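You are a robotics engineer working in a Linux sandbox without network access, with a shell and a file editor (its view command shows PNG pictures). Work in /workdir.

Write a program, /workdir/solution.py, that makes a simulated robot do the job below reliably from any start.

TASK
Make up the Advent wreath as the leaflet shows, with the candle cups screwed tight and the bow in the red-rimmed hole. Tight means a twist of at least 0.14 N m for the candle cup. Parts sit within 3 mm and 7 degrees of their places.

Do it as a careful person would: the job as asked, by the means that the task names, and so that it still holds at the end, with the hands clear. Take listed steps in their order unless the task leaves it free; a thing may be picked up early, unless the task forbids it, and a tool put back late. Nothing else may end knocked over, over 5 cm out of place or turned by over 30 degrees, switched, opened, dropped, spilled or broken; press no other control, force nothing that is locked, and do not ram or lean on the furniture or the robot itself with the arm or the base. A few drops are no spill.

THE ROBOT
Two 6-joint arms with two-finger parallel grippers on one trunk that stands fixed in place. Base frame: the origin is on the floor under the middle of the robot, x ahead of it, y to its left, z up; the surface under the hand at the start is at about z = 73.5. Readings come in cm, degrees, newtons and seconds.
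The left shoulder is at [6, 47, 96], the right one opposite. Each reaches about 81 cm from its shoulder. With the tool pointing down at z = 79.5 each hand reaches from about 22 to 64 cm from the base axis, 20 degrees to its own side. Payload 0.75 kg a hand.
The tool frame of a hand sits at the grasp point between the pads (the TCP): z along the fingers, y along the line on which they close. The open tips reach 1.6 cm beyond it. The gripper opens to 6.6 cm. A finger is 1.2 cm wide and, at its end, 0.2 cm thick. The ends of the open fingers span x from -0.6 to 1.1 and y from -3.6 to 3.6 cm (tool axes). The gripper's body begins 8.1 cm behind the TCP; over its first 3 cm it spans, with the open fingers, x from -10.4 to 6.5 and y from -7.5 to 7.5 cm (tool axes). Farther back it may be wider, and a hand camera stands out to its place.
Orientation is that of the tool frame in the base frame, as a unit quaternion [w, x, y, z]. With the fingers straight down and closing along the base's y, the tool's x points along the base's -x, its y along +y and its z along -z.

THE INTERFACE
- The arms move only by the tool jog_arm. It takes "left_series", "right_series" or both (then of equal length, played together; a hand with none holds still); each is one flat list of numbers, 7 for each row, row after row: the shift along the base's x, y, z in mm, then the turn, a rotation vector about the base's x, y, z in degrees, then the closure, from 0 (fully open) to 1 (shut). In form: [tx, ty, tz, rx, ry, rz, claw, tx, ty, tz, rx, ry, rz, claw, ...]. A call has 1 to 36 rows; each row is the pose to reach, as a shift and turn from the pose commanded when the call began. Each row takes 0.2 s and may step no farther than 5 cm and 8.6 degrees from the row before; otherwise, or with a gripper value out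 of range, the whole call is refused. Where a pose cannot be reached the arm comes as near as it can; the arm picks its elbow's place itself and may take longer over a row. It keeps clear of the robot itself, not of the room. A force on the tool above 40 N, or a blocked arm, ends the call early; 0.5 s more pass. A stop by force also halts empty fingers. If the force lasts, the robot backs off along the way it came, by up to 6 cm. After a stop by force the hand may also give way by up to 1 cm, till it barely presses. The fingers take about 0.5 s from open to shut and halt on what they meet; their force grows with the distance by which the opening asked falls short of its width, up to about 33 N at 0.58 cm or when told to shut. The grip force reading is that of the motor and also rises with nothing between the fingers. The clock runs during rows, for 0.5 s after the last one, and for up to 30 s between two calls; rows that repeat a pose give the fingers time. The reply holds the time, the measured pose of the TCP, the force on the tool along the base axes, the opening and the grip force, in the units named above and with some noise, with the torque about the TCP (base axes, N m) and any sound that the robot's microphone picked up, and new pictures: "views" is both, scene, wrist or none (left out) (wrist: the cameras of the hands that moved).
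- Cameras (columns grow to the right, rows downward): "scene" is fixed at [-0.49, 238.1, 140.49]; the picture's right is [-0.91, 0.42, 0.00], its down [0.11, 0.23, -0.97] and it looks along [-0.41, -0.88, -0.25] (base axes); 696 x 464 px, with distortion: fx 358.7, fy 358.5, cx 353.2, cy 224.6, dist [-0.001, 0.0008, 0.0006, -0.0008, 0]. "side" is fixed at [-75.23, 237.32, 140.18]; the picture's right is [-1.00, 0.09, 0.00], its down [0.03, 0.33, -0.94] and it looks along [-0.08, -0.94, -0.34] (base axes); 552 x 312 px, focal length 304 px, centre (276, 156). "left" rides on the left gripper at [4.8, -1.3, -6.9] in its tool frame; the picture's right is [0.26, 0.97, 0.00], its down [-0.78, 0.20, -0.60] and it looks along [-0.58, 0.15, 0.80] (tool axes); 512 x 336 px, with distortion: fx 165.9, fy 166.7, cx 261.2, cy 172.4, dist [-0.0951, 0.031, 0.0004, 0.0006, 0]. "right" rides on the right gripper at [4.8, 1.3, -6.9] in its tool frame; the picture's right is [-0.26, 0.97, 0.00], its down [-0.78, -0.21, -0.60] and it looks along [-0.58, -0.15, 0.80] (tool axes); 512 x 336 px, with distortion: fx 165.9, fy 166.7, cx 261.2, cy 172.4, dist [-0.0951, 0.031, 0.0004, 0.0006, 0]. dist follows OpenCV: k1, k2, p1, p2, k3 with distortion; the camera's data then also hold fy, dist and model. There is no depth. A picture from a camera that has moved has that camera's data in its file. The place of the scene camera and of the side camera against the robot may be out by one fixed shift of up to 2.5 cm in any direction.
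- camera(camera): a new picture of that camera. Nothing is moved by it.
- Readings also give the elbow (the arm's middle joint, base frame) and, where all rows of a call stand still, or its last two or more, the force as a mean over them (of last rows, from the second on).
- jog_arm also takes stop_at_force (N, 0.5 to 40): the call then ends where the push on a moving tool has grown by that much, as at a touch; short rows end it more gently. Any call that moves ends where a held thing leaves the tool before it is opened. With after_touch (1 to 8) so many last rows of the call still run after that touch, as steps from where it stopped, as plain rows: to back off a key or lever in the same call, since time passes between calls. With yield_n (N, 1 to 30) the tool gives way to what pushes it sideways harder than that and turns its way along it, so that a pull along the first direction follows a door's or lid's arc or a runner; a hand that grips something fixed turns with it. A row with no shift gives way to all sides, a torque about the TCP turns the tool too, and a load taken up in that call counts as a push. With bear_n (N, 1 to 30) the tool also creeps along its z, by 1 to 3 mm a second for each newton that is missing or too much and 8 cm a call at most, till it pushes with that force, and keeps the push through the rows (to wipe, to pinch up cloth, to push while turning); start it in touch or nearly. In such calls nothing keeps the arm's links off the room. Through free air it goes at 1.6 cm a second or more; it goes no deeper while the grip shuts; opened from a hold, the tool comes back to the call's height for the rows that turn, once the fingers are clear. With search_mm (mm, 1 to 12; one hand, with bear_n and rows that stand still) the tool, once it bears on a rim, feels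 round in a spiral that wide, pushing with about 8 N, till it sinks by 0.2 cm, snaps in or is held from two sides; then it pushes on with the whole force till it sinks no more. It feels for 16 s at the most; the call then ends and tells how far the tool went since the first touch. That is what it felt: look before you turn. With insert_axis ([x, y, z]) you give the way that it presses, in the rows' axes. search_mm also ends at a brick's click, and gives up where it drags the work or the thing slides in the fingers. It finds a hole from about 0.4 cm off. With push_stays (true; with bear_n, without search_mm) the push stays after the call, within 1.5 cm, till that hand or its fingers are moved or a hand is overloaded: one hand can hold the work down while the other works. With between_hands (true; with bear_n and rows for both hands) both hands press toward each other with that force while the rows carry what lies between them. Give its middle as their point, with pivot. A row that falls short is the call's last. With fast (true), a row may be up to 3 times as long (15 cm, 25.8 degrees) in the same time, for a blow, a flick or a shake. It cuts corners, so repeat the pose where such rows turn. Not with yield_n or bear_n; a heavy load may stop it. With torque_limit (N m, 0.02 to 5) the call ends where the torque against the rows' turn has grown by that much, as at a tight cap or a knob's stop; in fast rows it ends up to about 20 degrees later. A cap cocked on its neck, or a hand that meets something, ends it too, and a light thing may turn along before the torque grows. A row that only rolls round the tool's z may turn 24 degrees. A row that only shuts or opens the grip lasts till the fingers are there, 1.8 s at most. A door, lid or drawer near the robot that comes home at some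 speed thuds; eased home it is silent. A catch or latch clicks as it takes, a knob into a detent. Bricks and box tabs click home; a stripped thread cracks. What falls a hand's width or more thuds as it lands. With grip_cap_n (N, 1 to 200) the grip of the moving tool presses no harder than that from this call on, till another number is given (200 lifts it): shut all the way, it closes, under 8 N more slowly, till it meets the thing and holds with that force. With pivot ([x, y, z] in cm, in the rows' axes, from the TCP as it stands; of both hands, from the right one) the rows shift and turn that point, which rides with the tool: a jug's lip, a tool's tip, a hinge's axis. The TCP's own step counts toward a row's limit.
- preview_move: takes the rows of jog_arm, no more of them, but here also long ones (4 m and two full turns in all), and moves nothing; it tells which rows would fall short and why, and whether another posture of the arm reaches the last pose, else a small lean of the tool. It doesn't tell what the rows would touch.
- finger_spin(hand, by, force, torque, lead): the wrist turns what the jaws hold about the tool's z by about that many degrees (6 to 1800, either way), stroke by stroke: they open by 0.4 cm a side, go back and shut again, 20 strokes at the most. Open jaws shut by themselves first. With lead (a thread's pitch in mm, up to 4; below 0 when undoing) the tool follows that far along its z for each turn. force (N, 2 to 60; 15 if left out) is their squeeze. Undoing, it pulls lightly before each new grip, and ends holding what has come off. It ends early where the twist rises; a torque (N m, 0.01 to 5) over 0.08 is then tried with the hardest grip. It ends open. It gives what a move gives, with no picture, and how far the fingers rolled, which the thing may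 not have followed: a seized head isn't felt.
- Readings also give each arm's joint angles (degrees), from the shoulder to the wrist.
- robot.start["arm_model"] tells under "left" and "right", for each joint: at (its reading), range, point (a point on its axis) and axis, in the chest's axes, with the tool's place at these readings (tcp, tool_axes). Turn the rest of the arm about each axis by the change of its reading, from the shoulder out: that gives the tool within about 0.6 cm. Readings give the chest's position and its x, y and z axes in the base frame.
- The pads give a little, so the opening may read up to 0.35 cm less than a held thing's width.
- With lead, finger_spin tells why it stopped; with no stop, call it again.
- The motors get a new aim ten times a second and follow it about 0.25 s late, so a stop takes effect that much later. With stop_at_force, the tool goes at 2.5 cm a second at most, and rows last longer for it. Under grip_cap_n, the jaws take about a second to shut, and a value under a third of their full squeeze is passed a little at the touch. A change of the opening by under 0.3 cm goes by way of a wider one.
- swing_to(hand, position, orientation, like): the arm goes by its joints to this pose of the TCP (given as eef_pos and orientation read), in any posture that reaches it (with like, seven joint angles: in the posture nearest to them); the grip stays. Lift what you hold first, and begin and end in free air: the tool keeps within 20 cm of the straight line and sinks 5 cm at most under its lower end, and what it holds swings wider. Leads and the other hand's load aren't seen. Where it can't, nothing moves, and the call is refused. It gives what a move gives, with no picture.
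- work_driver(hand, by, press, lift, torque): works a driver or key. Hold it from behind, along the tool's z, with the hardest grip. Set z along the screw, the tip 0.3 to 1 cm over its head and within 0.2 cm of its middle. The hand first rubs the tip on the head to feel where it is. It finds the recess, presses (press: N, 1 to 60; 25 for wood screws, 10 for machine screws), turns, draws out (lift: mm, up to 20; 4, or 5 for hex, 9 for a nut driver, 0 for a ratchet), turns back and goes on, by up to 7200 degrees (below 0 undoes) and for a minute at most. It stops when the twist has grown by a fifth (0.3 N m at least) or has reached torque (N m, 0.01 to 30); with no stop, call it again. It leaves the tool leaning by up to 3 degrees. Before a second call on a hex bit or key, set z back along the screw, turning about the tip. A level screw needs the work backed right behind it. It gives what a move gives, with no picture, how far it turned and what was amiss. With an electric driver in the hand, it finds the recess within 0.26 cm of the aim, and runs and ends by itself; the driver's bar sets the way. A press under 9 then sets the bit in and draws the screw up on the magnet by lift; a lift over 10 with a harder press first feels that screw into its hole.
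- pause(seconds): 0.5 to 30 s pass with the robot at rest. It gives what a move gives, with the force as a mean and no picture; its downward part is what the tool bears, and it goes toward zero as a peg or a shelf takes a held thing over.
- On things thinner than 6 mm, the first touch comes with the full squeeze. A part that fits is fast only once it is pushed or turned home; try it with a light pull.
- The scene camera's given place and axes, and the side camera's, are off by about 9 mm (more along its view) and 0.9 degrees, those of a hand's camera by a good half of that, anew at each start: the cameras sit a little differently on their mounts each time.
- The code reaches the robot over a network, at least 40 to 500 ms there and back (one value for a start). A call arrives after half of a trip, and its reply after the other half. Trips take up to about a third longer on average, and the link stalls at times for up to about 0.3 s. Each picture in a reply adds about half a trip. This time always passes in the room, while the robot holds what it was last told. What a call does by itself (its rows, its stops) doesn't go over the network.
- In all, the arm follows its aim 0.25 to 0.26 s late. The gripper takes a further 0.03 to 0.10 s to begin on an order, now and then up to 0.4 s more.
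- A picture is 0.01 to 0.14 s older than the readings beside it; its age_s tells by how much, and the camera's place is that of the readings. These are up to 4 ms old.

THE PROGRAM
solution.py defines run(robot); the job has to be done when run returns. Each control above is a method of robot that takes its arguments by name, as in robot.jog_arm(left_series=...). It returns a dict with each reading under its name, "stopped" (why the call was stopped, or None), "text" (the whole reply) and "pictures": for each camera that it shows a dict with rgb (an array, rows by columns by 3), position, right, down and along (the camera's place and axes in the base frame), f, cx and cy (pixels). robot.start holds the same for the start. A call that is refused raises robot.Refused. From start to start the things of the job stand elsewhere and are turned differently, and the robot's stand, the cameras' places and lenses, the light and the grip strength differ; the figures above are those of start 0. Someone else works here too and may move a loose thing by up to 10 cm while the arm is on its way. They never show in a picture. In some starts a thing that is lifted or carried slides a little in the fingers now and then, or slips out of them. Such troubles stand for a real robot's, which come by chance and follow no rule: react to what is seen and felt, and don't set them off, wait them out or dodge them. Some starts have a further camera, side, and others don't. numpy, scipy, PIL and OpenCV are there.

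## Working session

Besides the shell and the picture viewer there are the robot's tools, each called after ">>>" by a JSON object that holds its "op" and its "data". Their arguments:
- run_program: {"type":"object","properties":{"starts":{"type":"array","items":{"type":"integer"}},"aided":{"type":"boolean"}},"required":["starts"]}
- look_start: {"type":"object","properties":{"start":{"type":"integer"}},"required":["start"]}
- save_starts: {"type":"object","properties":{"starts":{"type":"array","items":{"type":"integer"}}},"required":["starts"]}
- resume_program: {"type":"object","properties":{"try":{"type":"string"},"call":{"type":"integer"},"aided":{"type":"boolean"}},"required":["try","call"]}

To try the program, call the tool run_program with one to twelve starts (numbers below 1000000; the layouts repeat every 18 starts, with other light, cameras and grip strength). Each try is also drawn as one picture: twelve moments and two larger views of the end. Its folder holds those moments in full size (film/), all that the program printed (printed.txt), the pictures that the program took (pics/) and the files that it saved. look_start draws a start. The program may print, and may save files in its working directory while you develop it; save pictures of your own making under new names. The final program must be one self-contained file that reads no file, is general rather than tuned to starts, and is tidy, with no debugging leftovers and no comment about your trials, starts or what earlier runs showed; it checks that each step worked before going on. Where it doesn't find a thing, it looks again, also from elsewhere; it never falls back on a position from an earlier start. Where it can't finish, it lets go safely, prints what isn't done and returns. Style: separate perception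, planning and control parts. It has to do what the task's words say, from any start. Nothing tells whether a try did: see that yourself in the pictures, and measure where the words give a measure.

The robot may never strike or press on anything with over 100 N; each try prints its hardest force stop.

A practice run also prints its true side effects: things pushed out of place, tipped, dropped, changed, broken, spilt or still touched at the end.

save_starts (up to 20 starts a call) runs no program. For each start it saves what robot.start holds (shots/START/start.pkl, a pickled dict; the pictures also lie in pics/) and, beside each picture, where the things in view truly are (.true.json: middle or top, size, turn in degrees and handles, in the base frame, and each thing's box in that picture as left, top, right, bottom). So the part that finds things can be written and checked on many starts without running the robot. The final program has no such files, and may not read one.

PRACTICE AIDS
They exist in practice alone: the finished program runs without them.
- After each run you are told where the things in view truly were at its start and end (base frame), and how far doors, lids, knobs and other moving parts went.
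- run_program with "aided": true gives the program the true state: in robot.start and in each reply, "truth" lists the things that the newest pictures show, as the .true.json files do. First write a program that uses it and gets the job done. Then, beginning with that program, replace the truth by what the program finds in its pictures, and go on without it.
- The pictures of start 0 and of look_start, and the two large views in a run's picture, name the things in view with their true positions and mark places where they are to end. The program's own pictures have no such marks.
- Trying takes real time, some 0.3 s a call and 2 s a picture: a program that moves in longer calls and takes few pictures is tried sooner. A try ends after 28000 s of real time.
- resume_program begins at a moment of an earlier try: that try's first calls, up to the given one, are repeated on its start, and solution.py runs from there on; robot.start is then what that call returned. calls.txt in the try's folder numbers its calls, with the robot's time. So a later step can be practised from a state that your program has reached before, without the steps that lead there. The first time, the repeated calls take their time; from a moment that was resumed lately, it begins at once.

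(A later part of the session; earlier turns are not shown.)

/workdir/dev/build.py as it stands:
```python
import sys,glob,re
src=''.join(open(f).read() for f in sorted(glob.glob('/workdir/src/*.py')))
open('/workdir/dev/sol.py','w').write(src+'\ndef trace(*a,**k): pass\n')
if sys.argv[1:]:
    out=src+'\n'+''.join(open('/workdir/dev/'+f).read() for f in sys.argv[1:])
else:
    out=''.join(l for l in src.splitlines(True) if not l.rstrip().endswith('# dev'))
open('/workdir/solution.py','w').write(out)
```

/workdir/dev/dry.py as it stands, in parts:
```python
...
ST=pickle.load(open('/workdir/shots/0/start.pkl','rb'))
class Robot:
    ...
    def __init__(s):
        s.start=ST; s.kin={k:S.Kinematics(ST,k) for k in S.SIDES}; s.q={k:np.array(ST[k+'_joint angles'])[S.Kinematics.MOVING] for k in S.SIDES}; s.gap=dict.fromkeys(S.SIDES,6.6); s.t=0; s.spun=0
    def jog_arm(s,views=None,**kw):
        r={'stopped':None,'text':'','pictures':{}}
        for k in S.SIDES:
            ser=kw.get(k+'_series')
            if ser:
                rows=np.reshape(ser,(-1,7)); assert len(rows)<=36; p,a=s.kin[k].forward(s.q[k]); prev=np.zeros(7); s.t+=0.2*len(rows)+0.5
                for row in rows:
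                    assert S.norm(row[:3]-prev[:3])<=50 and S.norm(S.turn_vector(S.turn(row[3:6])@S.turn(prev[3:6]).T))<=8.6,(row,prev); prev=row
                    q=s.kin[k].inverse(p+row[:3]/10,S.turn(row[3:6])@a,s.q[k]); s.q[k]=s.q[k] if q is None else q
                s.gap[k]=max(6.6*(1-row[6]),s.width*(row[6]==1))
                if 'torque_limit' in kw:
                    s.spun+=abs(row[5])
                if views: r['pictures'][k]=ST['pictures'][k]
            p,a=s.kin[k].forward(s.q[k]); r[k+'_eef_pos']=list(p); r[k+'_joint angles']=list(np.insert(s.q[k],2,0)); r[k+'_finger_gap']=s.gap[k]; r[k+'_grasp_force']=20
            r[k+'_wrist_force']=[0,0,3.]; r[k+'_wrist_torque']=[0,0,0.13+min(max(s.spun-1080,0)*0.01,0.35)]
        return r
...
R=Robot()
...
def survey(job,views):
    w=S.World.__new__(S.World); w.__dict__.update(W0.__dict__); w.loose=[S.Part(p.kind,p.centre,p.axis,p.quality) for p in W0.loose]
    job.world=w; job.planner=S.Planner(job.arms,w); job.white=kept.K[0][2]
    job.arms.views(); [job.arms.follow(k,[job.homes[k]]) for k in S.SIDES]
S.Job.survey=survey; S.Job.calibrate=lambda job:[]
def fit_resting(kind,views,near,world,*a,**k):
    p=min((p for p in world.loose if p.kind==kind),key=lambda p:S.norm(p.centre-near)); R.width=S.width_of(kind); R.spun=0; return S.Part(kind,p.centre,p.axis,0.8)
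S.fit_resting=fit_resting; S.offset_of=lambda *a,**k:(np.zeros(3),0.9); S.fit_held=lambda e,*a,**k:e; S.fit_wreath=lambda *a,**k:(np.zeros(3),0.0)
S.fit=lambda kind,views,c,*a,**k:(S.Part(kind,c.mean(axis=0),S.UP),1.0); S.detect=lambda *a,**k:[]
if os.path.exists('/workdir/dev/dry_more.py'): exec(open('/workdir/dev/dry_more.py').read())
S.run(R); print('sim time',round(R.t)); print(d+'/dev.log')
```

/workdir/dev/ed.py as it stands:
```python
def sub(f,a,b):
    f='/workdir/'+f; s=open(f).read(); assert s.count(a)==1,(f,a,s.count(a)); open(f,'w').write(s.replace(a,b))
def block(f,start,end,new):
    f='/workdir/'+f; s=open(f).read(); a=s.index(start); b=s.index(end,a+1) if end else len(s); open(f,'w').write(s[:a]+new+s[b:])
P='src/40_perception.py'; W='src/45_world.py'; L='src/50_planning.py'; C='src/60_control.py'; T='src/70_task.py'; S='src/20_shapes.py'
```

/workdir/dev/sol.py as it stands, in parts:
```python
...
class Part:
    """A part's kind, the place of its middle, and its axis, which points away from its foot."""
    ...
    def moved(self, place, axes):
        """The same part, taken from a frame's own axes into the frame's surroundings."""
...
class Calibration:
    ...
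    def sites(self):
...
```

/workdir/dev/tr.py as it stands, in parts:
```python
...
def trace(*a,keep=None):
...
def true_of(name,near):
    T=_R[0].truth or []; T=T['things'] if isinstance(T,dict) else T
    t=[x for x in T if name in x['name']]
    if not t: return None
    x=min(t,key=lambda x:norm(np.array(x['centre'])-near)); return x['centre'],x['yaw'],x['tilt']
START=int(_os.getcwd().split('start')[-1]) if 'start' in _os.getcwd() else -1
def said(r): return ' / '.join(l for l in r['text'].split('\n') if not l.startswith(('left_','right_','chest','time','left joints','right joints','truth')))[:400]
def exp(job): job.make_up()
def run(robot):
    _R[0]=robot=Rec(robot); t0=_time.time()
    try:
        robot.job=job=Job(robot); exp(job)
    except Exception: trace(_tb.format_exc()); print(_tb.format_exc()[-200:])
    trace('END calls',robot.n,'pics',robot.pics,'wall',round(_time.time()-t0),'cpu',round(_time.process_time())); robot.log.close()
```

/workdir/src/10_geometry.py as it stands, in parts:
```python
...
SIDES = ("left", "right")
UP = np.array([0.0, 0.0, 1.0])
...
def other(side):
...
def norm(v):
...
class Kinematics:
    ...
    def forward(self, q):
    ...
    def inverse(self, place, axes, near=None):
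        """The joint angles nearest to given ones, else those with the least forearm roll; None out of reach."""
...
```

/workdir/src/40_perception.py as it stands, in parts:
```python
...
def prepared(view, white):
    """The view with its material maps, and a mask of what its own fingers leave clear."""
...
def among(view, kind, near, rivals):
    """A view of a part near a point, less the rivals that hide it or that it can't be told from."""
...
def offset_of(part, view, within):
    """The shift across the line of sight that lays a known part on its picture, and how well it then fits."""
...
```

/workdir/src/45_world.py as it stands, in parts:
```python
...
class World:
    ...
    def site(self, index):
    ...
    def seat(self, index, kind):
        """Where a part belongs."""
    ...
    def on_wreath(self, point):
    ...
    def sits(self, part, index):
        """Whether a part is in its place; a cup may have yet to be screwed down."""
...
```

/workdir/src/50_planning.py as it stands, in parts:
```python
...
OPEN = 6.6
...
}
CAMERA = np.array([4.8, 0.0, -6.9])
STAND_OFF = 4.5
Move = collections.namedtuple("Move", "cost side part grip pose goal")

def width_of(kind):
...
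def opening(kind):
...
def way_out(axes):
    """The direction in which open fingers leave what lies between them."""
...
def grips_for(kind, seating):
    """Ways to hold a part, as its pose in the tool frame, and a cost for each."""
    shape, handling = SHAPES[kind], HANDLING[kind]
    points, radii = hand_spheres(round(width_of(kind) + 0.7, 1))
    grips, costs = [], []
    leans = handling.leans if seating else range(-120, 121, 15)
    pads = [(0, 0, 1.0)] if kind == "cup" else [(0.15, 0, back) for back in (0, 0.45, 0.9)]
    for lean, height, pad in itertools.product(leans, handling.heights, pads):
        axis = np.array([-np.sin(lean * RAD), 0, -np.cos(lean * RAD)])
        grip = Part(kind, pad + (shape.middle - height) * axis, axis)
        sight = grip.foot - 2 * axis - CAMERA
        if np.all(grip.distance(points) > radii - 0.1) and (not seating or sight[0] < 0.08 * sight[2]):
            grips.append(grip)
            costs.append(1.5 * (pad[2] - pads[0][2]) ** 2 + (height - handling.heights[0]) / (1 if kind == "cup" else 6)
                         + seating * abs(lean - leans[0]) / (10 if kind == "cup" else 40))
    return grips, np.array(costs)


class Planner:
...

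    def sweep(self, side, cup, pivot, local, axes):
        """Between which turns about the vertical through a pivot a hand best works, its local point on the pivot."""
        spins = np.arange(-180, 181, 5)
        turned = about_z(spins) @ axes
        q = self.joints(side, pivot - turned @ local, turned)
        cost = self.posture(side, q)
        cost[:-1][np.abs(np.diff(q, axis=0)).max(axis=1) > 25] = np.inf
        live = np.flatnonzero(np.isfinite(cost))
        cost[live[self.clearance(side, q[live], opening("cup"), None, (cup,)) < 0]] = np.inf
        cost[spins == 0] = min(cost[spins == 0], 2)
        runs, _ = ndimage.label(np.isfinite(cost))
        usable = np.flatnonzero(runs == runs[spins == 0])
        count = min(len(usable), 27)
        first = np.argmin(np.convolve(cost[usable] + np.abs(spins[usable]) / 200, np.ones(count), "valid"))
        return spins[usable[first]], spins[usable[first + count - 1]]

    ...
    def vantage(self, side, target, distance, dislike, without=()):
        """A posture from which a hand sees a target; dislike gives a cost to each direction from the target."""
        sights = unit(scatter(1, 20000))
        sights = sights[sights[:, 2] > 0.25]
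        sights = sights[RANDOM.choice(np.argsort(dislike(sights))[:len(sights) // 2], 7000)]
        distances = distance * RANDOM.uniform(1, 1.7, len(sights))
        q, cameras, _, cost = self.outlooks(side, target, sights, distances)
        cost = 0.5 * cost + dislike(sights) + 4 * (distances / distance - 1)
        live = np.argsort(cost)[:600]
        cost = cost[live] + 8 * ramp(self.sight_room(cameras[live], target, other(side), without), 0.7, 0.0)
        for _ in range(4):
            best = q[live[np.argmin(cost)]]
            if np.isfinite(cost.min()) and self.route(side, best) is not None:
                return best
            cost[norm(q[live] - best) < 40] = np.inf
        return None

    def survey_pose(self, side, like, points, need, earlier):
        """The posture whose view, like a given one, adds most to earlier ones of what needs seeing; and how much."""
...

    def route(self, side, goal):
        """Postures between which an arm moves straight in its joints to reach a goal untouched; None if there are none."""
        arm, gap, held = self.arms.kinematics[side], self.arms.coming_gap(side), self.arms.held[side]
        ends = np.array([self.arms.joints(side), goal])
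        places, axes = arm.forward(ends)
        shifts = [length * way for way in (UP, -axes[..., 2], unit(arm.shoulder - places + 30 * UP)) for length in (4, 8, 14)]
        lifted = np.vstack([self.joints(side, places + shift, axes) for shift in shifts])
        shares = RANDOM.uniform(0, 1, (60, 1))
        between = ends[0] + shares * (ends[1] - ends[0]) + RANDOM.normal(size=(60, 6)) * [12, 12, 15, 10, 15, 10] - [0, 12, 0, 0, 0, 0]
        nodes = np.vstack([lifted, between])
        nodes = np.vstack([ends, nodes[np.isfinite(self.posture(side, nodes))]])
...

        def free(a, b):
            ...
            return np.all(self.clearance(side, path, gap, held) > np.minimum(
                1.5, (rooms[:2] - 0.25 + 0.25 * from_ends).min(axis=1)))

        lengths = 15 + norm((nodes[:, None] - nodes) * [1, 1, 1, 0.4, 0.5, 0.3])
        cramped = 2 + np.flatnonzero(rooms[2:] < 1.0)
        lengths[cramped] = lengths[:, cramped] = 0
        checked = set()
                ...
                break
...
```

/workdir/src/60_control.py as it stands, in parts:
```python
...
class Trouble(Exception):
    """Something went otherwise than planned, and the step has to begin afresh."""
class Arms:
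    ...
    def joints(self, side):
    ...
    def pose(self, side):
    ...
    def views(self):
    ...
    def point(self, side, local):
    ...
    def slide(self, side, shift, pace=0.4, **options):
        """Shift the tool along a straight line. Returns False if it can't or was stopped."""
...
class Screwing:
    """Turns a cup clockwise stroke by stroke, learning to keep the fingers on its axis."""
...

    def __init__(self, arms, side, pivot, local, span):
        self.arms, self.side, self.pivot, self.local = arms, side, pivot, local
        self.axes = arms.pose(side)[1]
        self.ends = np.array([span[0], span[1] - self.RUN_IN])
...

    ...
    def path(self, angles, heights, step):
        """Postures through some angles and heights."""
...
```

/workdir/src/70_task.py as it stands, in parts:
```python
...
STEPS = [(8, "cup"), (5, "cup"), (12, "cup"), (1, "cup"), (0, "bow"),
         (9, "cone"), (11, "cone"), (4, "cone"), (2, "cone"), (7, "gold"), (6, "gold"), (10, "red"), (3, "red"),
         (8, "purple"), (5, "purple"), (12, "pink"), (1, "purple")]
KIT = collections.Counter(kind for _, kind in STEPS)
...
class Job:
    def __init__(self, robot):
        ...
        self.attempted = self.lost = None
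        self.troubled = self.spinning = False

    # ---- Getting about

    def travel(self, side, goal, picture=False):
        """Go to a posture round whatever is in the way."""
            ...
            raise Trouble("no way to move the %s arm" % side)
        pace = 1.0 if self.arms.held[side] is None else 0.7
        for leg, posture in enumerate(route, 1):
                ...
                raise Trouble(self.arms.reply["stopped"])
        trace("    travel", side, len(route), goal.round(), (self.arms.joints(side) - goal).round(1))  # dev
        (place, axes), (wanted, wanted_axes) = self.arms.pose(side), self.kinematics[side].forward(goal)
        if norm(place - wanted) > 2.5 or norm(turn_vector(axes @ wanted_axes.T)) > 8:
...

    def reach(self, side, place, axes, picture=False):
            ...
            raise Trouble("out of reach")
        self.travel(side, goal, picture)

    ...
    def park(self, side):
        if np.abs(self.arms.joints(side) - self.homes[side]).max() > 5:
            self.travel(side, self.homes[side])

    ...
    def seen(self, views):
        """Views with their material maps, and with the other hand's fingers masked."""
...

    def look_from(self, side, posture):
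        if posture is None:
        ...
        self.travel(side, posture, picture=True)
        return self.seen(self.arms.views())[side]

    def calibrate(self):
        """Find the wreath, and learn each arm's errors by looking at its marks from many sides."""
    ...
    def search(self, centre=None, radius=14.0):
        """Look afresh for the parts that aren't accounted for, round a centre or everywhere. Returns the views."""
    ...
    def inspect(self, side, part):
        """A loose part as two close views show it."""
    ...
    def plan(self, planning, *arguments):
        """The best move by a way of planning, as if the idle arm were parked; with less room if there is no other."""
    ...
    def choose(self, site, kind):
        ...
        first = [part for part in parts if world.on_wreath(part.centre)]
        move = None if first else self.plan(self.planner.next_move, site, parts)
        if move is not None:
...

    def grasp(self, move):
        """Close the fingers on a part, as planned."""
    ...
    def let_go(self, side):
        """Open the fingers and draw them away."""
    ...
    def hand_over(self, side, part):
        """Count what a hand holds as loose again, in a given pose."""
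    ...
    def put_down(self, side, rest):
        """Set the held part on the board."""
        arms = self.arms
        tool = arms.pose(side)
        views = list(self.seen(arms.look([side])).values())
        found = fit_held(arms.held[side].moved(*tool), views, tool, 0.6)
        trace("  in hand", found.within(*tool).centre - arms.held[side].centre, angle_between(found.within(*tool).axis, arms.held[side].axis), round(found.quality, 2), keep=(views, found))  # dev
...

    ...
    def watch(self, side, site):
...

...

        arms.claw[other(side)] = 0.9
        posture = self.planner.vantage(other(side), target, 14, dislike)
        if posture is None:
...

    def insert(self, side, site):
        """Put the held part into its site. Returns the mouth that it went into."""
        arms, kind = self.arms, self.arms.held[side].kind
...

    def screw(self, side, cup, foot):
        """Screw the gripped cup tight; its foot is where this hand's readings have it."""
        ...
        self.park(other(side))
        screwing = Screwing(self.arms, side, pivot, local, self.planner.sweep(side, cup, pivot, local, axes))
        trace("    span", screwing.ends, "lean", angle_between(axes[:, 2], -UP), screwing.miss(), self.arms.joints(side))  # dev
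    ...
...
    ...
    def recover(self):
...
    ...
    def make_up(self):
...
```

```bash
        """Look whether a part that was let go sits in its place."""
        world = self.world
        sides = [side for side in SIDES if norm(self.arms.pose(side)[0] - part.centre) < 22]
        views = list(self.seen(self.arms.look(sides)).values())
        self.track(without(views, [part]))
        found = fit_seated(world.seat(site, part.kind), views, world.parts(part))
        trace("  confirm", found.centre - world.seat(site, part.kind).centre, round(found.quality, 2), true_of(part.kind, part.centre), true_of("ring", part.centre), keep=(views, found))  # dev
        return found.quality > 0.3 and world.sits(found, site)

    # ---- The steps

    def advance(self, site, kind):
        """Make one move towards filling a site. Returns the part if it is in its place then."""
        arms, world = self.arms, self.world
        part = self.choose(site, kind)
        in_place = world.sits(part, site) and not self.spinning
        if in_place and kind != "cup":
            return part
        move = self.plan(self.planner.regrip, part) if in_place else self.plan(self.planner.next_move, site, [part])
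        self.grasp(move)
        side, self.spinning = move.side, False
        if not in_place:
            self.slide(side, 5 * UP, 0.25)
            if move.goal is not None:
                return self.put_down(side, move.goal)
            self.insert(side, site)
        foot = arms.point(side, arms.held[side].foot)
        part = self.hand_over(side, world.seat(site, kind))
        if kind == "cup":
            self.screw(side, part, foot)
        self.let_go(side)
        return part if self.confirm(site, part) else None

    def back_away(self, side):
        """Free a hand from whatever it ran into."""
        arms = self.arms
        arms.resync(side)
        if arms.slipped(side):
            arms.held[side], self.lost = None, arms.pose(side)[0]
        if arms.held[side] is None and arms.claw[side] == 1:
            arms.set_gap(side, min(arms.gap(side) + 1.2, OPEN), hold=2)
        if arms.pose(side)[0][2] < self.world.board + 20:
            arms.slide(side, self.planner.escape(side), 0.3)

    def recover(self):
        """After trouble: get both hands clear, put down what they hold, and look for what was lost."""
        if self.attempted is not None:
            self.planner.shunned.append(self.attempted)
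        self.attempted = None
        for side in SIDES:
            self.back_away(side)
        for side in SIDES:
            if self.arms.held[side] is not None:
                self.park(other(side))
                self.planner.leeway = 0.5
                self.put_down(side, self.planner.somewhere(side))
        if self.lost is not None:
            centre, self.lost = self.lost, None
            self.search(centre)
        self.troubled = False

    def fill(self, site, kind):
        """Go on trying till a site holds its part."""
        self.planner.shunned, self.spinning = [], False
        for _ in range(10):
            try:
                if self.troubled:
                    self.recover()
                trace("STEP", site, kind)  # dev
                part = self.advance(site, kind)
            except self.troubles as trouble:
                trace("  TROUBLE", trouble)  # dev
                self.troubled = True
                continue
            if part is not None:
                self.world.loose.remove(part)
                self.world.seated.setdefault(site, []).append(kind)
                return

    def undone(self):
        return [(site, kind) for site, kind in STEPS if kind not in self.world.seated.get(site, ())]

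    def fill_all(self):
        for site, kind in self.undone():
            if kind not in CANDLES or self.world.seated.get(site):
                self.fill(site, kind)

    def look_over(self):
        """Look at the whole wreath; a part that isn't plainly in its place counts as loose again."""
        world = self.world
        views = self.scan([], world.centre, 16)
        self.track(views)
        for site in [site for site, kinds in world.seated.items() if kinds and kinds[-1] != "cup"]:
            kind = world.seated[site].pop()
            seat = world.seat(site, kind)
            found = fit_seated(seat, best_views(views, seat.centre) or views, world.parts())
            trace("  over", site, kind, found.centre - seat.centre, round(found.quality, 2))  # dev
            if found.quality > 0.2 and norm(found.centre - seat.centre) < 0.8:
                world.seated[site].append(kind)
            else:
                world.loose.append(seat)
        trace("looked over", self.undone(), keep=(views, copy.deepcopy(world)))  # dev

    def withdraw(self):
        """End with both hands empty and clear."""
        for _ in range(4):
            try:
                if self.troubled:
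                    self.lost = None
                    self.recover()
                for side in SIDES:
                    self.park(side)
                return
            except self.troubles:
                self.troubled = True

    def make_up(self):
        try:
            self.survey(self.calibrate())
            self.fill_all()
            self.look_over()
            self.fill_all()
        except self.troubles as trouble:
            print("Stopped:", trouble)
            self.troubled = True
        if self.world is None:
            print("Not done: the whole wreath")
            return
        self.withdraw()
        left = ["%s at %d degrees" % (kind, BEARINGS[site]) for site, kind in self.undone()]
        print("Not done: " + ", ".join(left) if left else "The wreath is made up.")


def run(robot):
    Job(robot).make_up()
EOF
```

```text
(no output)
```

```bash
cd /workdir/dev; python3 - <<'EOF'
from ed import *
block(T,"    def screw(self","        self.park(other(side))\n        screwing",'''    def screw(self, side, cup, pivot):
        """Screw the gripped cup tight; the pads belong on a pivot on its axis."""
        axes = self.arms.pose(side)[1]
''')
sub(T,"screwing = Screwing(self.arms, side, pivot, local, self.planner.sweep(side, cup, pivot, local, axes))","screwing = Screwing(self.arms, side, pivot, self.planner.sweep(side, cup, pivot, axes))")
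block(T,"        in_place = world.sits","        self.let_go(side)\n        return part if",'''        rides = self.spinning and part.centre[2] > world.seat(site, kind).centre[2] + 0.35
        in_place = world.sits(part, site) and not rides
        if in_place and kind != "cup":
            return part
        move = self.plan(self.planner.regrip, part) if in_place else self.plan(self.planner.next_move, site, [part])
        self.grasp(move)
        side, level, self.spinning = move.side, part.foot[2], False
        if not in_place:
            self.slide(side, 5 * UP, 0.25)
            if move.goal is not None:
                return self.put_down(side, move.goal)
            level = self.insert(side, site)[2] - 0.5
        foot = arms.point(side, arms.held[side].foot)
        part = self.hand_over(side, world.seat(site, kind))
        if kind == "cup":
            self.screw(side, part, np.r_[foot[:2], level + (CUP_PAD - move.grip.foot) @ move.grip.axis])
''')
block(T,"        world = self.world\n        if not any(part.kind == kind for part in world.loose):","        move = None if first",'''        world = self.world

        def spare():
            return [part for part in world.loose if part.kind == kind and not any(
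                world.sits(part, there) for there, its in STEPS if its == kind and there != site)]

        if not spare():
            self.search()
        parts = sorted(spare(), key=lambda part: norm(part.centre - world.site(site)))
        if not parts:
            raise Trouble("no %s to be found" % kind)
        first = [part for part in parts if world.on_wreath(part.centre)]
''')
block(T,"                self.park(other(side))\n                self.arms.claw[side] = 0.0","                except self.troubles as trouble:\n                    trace(\"  SCAN",'''                try:
                    self.park(other(side))
                    self.arms.claw[side] = 0.0
                    posture, gain = self.planner.survey_pose(side, self.open_views[side], mine, need, earlier)
                    trace("    scan", side, round(need.sum()), round(gain), len(mine))  # dev
                    if gain < 3 + 0.012 * len(mine):
                        break
                    views.append(self.look_from(side, posture))
''')
sub(T,'''        for side in SIDES:
            self.back_away(side)
        for side in SIDES:
''','''        for side in SIDES:
            if self.arms.held[side] is not None and self.troubles_in_a_row > 3:
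                self.arms.held[side], self.lost = None, self.arms.pose(side)[0]
            self.back_away(side)
        for side in SIDES:
''')
s=open('/workdir/'+T).read()
s=s.replace("        self.troubled = self.spinning = False\n","        self.troubles_in_a_row, self.spinning = 0, False\n").replace("self.troubled = False","self.troubles_in_a_row = 0").replace("self.troubled = True","self.troubles_in_a_row += 1").replace("if self.troubled:","if self.troubles_in_a_row:").replace("for _ in range(4):\n            try:\n                if self.troubles_in","for _ in range(6):\n            try:\n                if self.troubles_in")
s=s.replace('''        """Set the held part on the board."""
        arms = self.arms
''','''        """Set the held part on the board."""
        if rest is None:
            raise Trouble("nowhere to put it down")
        arms = self.arms
''')
open('/workdir/'+T,'w').write(s)
sub(L,"CAMERA = np.array([4.8, 0.0, -6.9])\n","CAMERA = np.array([4.8, 0.0, -6.9])\nCUP_PAD = np.array([0.0, 0.0, 1.0])\n")
sub(L,'pads = [(0, 0, 1.0)] if kind == "cup"','pads = [CUP_PAD] if kind == "cup"')
sub(L,"def sweep(self, side, cup, pivot, local, axes):\n        \"\"\"Between which turns about the vertical through a pivot a hand best works, its local point on the pivot.\"\"\"","def sweep(self, side, cup, pivot, axes):\n        \"\"\"Between which turns about a cup's axis a hand best works, with its pads on a pivot.\"\"\"")
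sub(L,"pivot - turned @ local, turned","pivot - turned @ CUP_PAD, turned")
sub(C,"    def __init__(self, arms, side, pivot, local, span):\n        self.arms, self.side, self.pivot, self.local = arms, side, pivot, local\n","    def __init__(self, arms, side, pivot, span):\n        self.arms, self.side, self.pivot = arms, side, pivot\n")
s=open('/workdir/'+C).read().replace("self.local","CUP_PAD"); open('/workdir/'+C,'w').write(s)
sub('dev/tr.py',"    t=[x for x in T if name in x['name']]","    name={'red':'red b','purple':'purple c'}.get(name,name); t=[x for x in T if name in x['name']]")
sub('dev/tr.py',"def exp(job): job.make_up()","""def exp(job): job.make_up()
class Enough(BaseException): pass
_adv=Job.advance; _T0=_time.time(); LIMIT=7200
def _advance(job,site,kind):
    if _time.time()-_T0>LIMIT: raise Enough
    trace('TIME',round(_time.time()-_T0),round(job.arms.reply['time']),'cpu',round(_time.process_time()))
    try: return _adv(job,site,kind)
    except job.troubles: raise
    except Exception: trace('CRASH',_tb.format_exc()); raise Trouble('crash')
Job.advance=_advance""")
sub('dev/tr.py',"    except Exception: trace(_tb.format_exc()); print(_tb.format_exc()[-200:])","    except Enough: print('enough')\n    except Exception: trace(_tb.format_exc()); print(_tb.format_exc()[-200:])")
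s=open('dry.py').read()
s=s.replace("job.arms.views(); [job","V=job.arms.views(); job.open_views={k:S.prepared(V[k],job.white[k]) for k in V}; [job")
s=s.replace("S.fit=lambda kind,views,c,*a,**k:(S.Part(kind,c.mean(axis=0),S.UP),1.0)","S.fit_seated=lambda seat,*a,**k:seat")
s=s.replace("r={'stopped':None,","r={'time':s.t,'stopped':None,").replace("s.start=ST;","s.start=ST; ST['time']=0;")
s=s.replace("if views: r['pictures'][k]=ST['pictures'][k]","if views: r['pictures'][k]=ST['pictures'][k]\n                if 'search_mm' in kw: s.q[k]=s.kin[k].inverse(p-0.2*S.UP,a,s.q[k])")
s=s.replace("p=min((p for p in world.loose if p.kind==kind),key=lambda p:S.norm(p.centre-near)); R.width=S.width_of(kind); R.spun=0; return","p=min((p for p in world.loose if p.kind==kind),key=lambda p:S.norm(p.centre-near)); R.spun=0; return")
s=s.replace("if os.path.exists('/workdir/dev/dry_more.py')","_g=S.Job.grasp\ndef grasp(job,move):\n    if move: R.width=S.width_of(move.part.kind)\n    return _g(job,move)\nS.Job.grasp=grasp\nif os.path.exists('/workdir/dev/dry_more.py')")
open('dry.py','w').write(s)
EOF
python3 build.py tr.py; export OMP_NUM_THREADS=1 OPENBLAS_NUM_THREADS=1; (time python3 dry.py 3 022_start3) 2>&1 | tail; grep -E "STEP|TROUBLE|CRASH|Error|move |END" /tmp/w/dry_start3/dev.log | cut -c1-150 | head -70
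```

```text
The wreath is made up.
sim time 1830
/tmp/w/dry_start3/dev.log

real	0m30.083s
user	0m27.961s
sys	0m1.372s
[2] STEP 8 cup 
[4]   move left 3.70 0.15 [-0.04  0.    0.86] [-0.26  0.   -0.97] [40.87  0.56 76.6 ] 
[25] STEP 8 cup 
[28]   move right 1.00 0.15 [-0.03  0.    0.85] [-0.17  0.   -0.98] None 
[110] STEP 5 cup 
[114]   move left 1.50 0.15 [0.   0.   1.25] [-0.  0. -1.] None 
[198] STEP 12 cup 
[201]   move left 2.50 0.15 [-0.05  0.    0.86] [-0.31  0.   -0.95] None 
[209]   TROUBLE no way to move the right arm 
[224] STEP 12 cup 
[228]   move right 1.00 0.15 [-0.03  0.    0.85] [-0.17  0.   -0.98] None 
[311] STEP 1 cup 
[314]   move left 1.60 0.15 [0.03 0.   0.85] [ 0.17  0.   -0.98] None 
[399] STEP 0 bow 
[402]   move right 2.10 0.15 [0.09 0.   0.82] [-0.62  0.   -0.79] None 
[421] STEP 9 cone 
[425]   move right 2.60 0.15 [0.19 0.   0.92] [-0.87  0.   -0.5 ] None 
[442] STEP 11 cone 
[445]   move right 4.80 0.15 [0.2  0.   0.92] [-0.92  0.   -0.39] None 
[463] STEP 4 cone 
[466]   move right 6.50 0.15 [0.2 0.  0.9] [-1.  0. -0.] [40.87 -2.94 75.82] 
[486] STEP 4 cone 
[489]   move left 2.40 0.15 [0.19 0.   0.92] [-0.87  0.   -0.5 ] None 
[507] STEP 2 cone 
[511]   move right 8.20 0.15 [0.2  0.   0.89] [-0.97  0.    0.26] [37.87  0.56 75.82] 
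[532] STEP 2 cone 
[535]   move left 2.60 0.15 [0.2  0.   0.92] [-0.92  0.   -0.39] None 
[553] STEP 7 gold 
[557]   move right 6.20 0.15 [0.15 0.   0.9 ] [-0.71  0.   -0.71] None 
[575] STEP 6 gold 
[578]   move right 9.20 0.15 [0.15 0.   0.9 ] [-0.97  0.    0.26] [40.87  4.06 75.9 ] 
[598] STEP 6 gold 
[602]   move left 2.40 0.15 [0.15 0.   0.9 ] [-0.79  0.   -0.62] None 
[622] STEP 10 red 
[627]   move right 3.00 0.15 [0.15 0.   0.9 ] [-0.79  0.   -0.62] None 
[647] STEP 3 red 
[650]   move right 6.60 0.15 [0.15 0.   0.9 ] [-0.87  0.   -0.5 ] None 
[668] STEP 8 purple 
[672]   move left 0.80 0.15 [-0.56  0.   -0.71] [-0.71  0.   -0.71] None 
[693] STEP 5 purple 
[698]   move left 0.70 0.15 [-0.56  0.   -0.71] [-0.71  0.   -0.71] None 
[719] STEP 12 pink 
[724]   move left 0.70 0.15 [-0.27  0.   -0.91] [-0.42  0.   -0.91] None 
[745] STEP 1 purple 
[751]   move left 0.70 0.15 [-0.56  0.   -0.71] [-0.71  0.   -0.71] None 
[786] END calls 786 pics 142 wall 29 cpu 29 
```

```bash
cd /workdir/dev; sed -n '/^\[198\] STEP/,/^\[224\]/p' /tmp/w/dry_start3/dev.log | cut -c1-170; cat plan0.py
```

```text
[198] STEP 12 cup 
[198] TIME 5 437 cpu 6 
[199]     travel left 1 [ 41.  36.  82. -26.  80.  86.] [-0.   0.1  0.   0.1 -0.1  0. ] 
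[201]     travel left 2 [  2.  27. 114.  58.  47.  -2.] [-0.  0. -0.  0.  0. -0.] 
[201]   inspect cup [46.61 25.82 76.52] [0. 0. 0.] 0 0.80 #13
[201]     rival pink [0. 0. 0.] 0 0 0.40 0.80 
[201]   move left 2.50 0.15 [-0.05  0.    0.86] [-0.31  0.   -0.95] None 
[203]     travel left 2 [ 36.  30.  97. -23.  52.  95.] [-0.  0.  0.  0. -0. -0.] 
[203]   pregrasp [0. 0. 0.] 0.90 #14
[205]   at [ 0.  0. -0.] [0. 0. 3.] 
[206]   gap 2.54 20 
[209]     travel left 2 [65. 53. 51. -2. 58.  5.] [-0. -0.  0. -0. -0.  0.] 
[209]   TROUBLE no way to move the right arm 
[211]   in hand [0. 0. 0.] 0.00 1.00 #15
[212]     travel left 1 [ 52.  43.  74.   3.  46. -10.] [-0.  0.  0. -0. -0.  0.] 
[214]       lower 0.25 0.25 [40.71  0.82 78.05] [0. 0. 3.] 2.54 
[215]       lower 0.50 0.50 [40.71  0.82 77.8 ] [0. 0. 3.] 2.54 
[216]       lower 0.75 0.75 [40.71  0.82 77.55] [0. 0. 3.] 2.54 
[217]       lower 1.00 1.00 [40.71  0.82 77.3 ] [0. 0. 3.] 2.54 
[218]       lower 1.25 1.25 [40.71  0.82 77.05] [0. 0. 3.] 2.54 
[219]       lower 1.50 1.50 [40.71  0.82 76.8 ] [0. 0. 3.] 2.54 
[220]       lower 1.75 1.75 [40.71  0.82 76.55] [0. 0. 3.] 2.54 
[221]       lower 2.00 2.00 [40.71  0.82 76.3 ] [0. 0. 3.] 2.54 
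[222]       lower 2.25 2.25 [40.71  0.82 76.05] [0. 0. 3.] 2.54 
[224] STEP 12 cup 
from viz import *
class FakeArms:
    def __init__(s,kin,cal):
        s.kinematics,s.calibration=kin,cal; s.held=dict.fromkeys(SIDES)
        s.q={k:kin[k].inverse(np.array([28,36*g,102.]),tool_axes(0)) for k,g in zip(SIDES,(1,-1))}
    def joints(s,k): return s.q[k]
    def gap(s,k): return 0.5
def world_of(run):
    f=f'/tmp/w/{run}.world'
    if not os.path.exists(f):
        kin,cal,V,T=loaded(run); w=World(cal); w.map_leaflet(V); w.loose=detect(V,w,KIT,w.area); w.map_ground(V); compare(w,T)
        cal.sightings=[]; pickle.dump((kin,cal,w),open(f,'wb'))
    kin,cal,w=pickle.load(open(f,'rb'))
    for p in w.loose: p.shape=SHAPES[p.kind]
    return kin,cal,w
STEPS_=[(5,'cup'),(1,'cup'),(8,'cup'),(12,'cup'),(0,'bow'),(9,'cone'),(11,'cone'),(4,'cone'),(2,'cone'),(7,'gold'),(6,'gold'),(10,'red'),(3,'red'),(8,'purple'),(5,'purple'),(12,'pink'),(1,'purple')]
if __name__=='__main__':
  import sys
  for run in sys.argv[1:]:
    kin,cal,w=world_of(run); P=Planner(FakeArms(kin,cal),w); print(run,w.centre)
    for site,kind in STEPS_:
        for n in range(3):
            parts=[p for p in w.loose if p.kind==kind]
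            if not parts: print(site,kind,'none'); break
            t0=time.time(); m=P.next_move(site,parts)
            if m is None: print(site,kind,'NO MOVE',[(p.centre,round(p.tilt)) for p in parts]); break
            g=m.grip; print(site,kind,m.side[0],'%.1f'%m.cost,m.part.centre.round(),round(m.part.tilt),'lean',round(np.arctan2(-g.axis[0],-g.axis[2])/RAD),'h%.1f'%(-g.foot@g.axis),('relay',(m.goal.centre-w.centre)[:2].round()) if m.goal else '','%.0fs'%(time.time()-t0))
            w.loose.remove(m.part)
            if m.goal is None: break
            w.loose.append(m.goal)
        w.seated.setdefault(site,[]).append(kind)
```

```bash
cd /workdir/dev; python3 - <<'EOF'
from ed import *
block(T,"    def travel(self","        pace = 1.0",'''    def travel(self, side, route, picture=False):
        """Go through the postures of a route."""
        if route is None:
            raise Trouble("no way to move the %s arm" % side)
''')
sub(T,"len(route), goal.round(), (self.arms.joints(side) - goal).round(1))","len(route), route[-1].round(), (self.arms.joints(side) - route[-1]).round(1))")
sub(T,"self.kinematics[side].forward(goal)","self.kinematics[side].forward(route[-1])")
sub(T,"self.travel(side, goal, picture)","self.travel(side, self.planner.route(side, goal), picture)")
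sub(T,"self.travel(side, self.homes[side])","self.travel(side, self.planner.route(side, self.homes[side]))")
block(T,"    def look_from","        return self.seen(self.arms.views())[side]",'''    def look_from(self, side, route):
        self.travel(side, route, picture=True)
''')
sub(T,"views.append(self.look_from(side, posture))","views.append(self.look_from(side, self.planner.route(side, posture)))")
block(T,"        posture = self.planner.vantage(other(side), target, 14, dislike)","\n    def insert","        self.travel(other(side), self.planner.vantage(other(side), target, 14, dislike))\n")
block(L,"        for _ in range(4):\n            best = q[live","        return None\n\n    def survey_pose",'''        for _ in range(6):
            best = q[live[np.argmin(cost)]]
            route = self.try_route(side, best) if np.isfinite(cost.min()) else None
            if route is not None:
                return route
            cost[norm(q[live] - best) < 40] = np.inf
''')
sub(L,'"""A posture from which a hand sees a target;','"""The route to where a hand sees a target;')
sub(L,'''    def route(self, side, goal):
        """Postures between which an arm moves straight in its joints to reach a goal untouched; None if there are none."""
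''','''    def route(self, side, goal):
        """Postures between which an arm moves straight in its joints to reach a goal untouched; None if there are none."""
        routes = (self.try_route(side, goal, room) for room in (1.5, 1.5, 1.0, 0.7, 0.5))
        return next((route for route in routes if route is not None), None)

    def try_route(self, side, goal, room=1.5):
        """A route over some postures drawn at random, which leaves so much room except near its ends."""
''')
sub(L,"                1.5, (rooms[:2] - 0.25","                room, (rooms[:2] - 0.25")
sub(L,"np.flatnonzero(rooms[2:] < 1.0)","np.flatnonzero(rooms[2:] < room - 0.5)")
EOF
cat > x5.py <<'EOF'
def exp(job):
    job.survey(job.calibrate()); w=job.world; arms=job.arms; trace('TIME',round(_time.time()-_T0),round(arms.reply['time']),'cpu',round(_time.process_time()))
    todo=[(p.kind,p.centre) for p in w.loose]; sites={k:[s for s,x in STEPS if x==k] for k in KIT}; order=[k for _,k in STEPS]
    for kind,c in sorted(todo,key=lambda t:order.index(t[0])):
        try:
            if job.troubles_in_a_row: job.recover()
            part=min((p for p in w.loose if p.kind==kind),key=lambda p:norm(p.centre-c)); site=sites[kind].pop(0); trace('STEP',site,kind)
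            move=job.plan(job.planner.next_move,site,[part]); side=move.side if move else 'left' if c[1]>0 else 'right'
            part=job.inspect(side,part); trace('    true',true_of(kind,part.centre))
            move=job.plan(job.planner.next_move,site,[part])
            if move is None: raise Trouble('no move')
            side=move.side; place,axes=move.pose; trace("  move", side, round(move.cost, 1), job.planner.leeway, move.grip.axis, move.goal and move.goal.centre)
            job.park(other(side)); arms.claw[side]=1-opening(kind)/OPEN; job.reach(side,place+STAND_OFF*way_out(axes),axes,picture=True)
            view=among(job.seen(arms.views())[side],kind,part.centre,w.parts(part)); shift,fits=offset_of(part,view,0.7)
            trace("  pregrasp", shift, round(fits, 2), keep=([view], part.moved(shift, np.eye(3))))
        except job.troubles as t: trace('  TROUBLE',t); job.troubles_in_a_row+=1
        except Exception: trace('CRASH',_tb.format_exc())
    trace('final',keep=([],copy.deepcopy(w)))
EOF
python3 build.py tr.py; export OMP_NUM_THREADS=1 OPENBLAS_NUM_THREADS=1; python3 dry.py 3 022_start3; grep -E "TROUBLE|CRASH|Error|END|scan" /tmp/w/dry_start3/dev.log | cut -c1-150 | head -20; python3 build.py tr.py x5.py;  python3 dry.py 3 022_start3; grep -E "TROUBLE|CRASH|Error|END|scan" /tmp/w/dry_start3/dev.log | cut -c1-150 | head -20
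```

```text
The wreath is made up.
sim time 1782
/tmp/w/dry_start3/dev.log
[734]     scan left 64 44 49 
[735]     scan left 51 23 49 
[737]     scan left 25 12 49 
[740]     scan right 71 29 39 
[741]     scan right 40 18 39 
[742]     scan right 22 12 39 
[744]     scan right 7 6 39 
[748] END calls 748 pics 138 wall 24 cpu 26 
sim time 220
/tmp/w/dry_start3/dev.log
[78] END calls 78 pics 51 wall 11 cpu 12 
```

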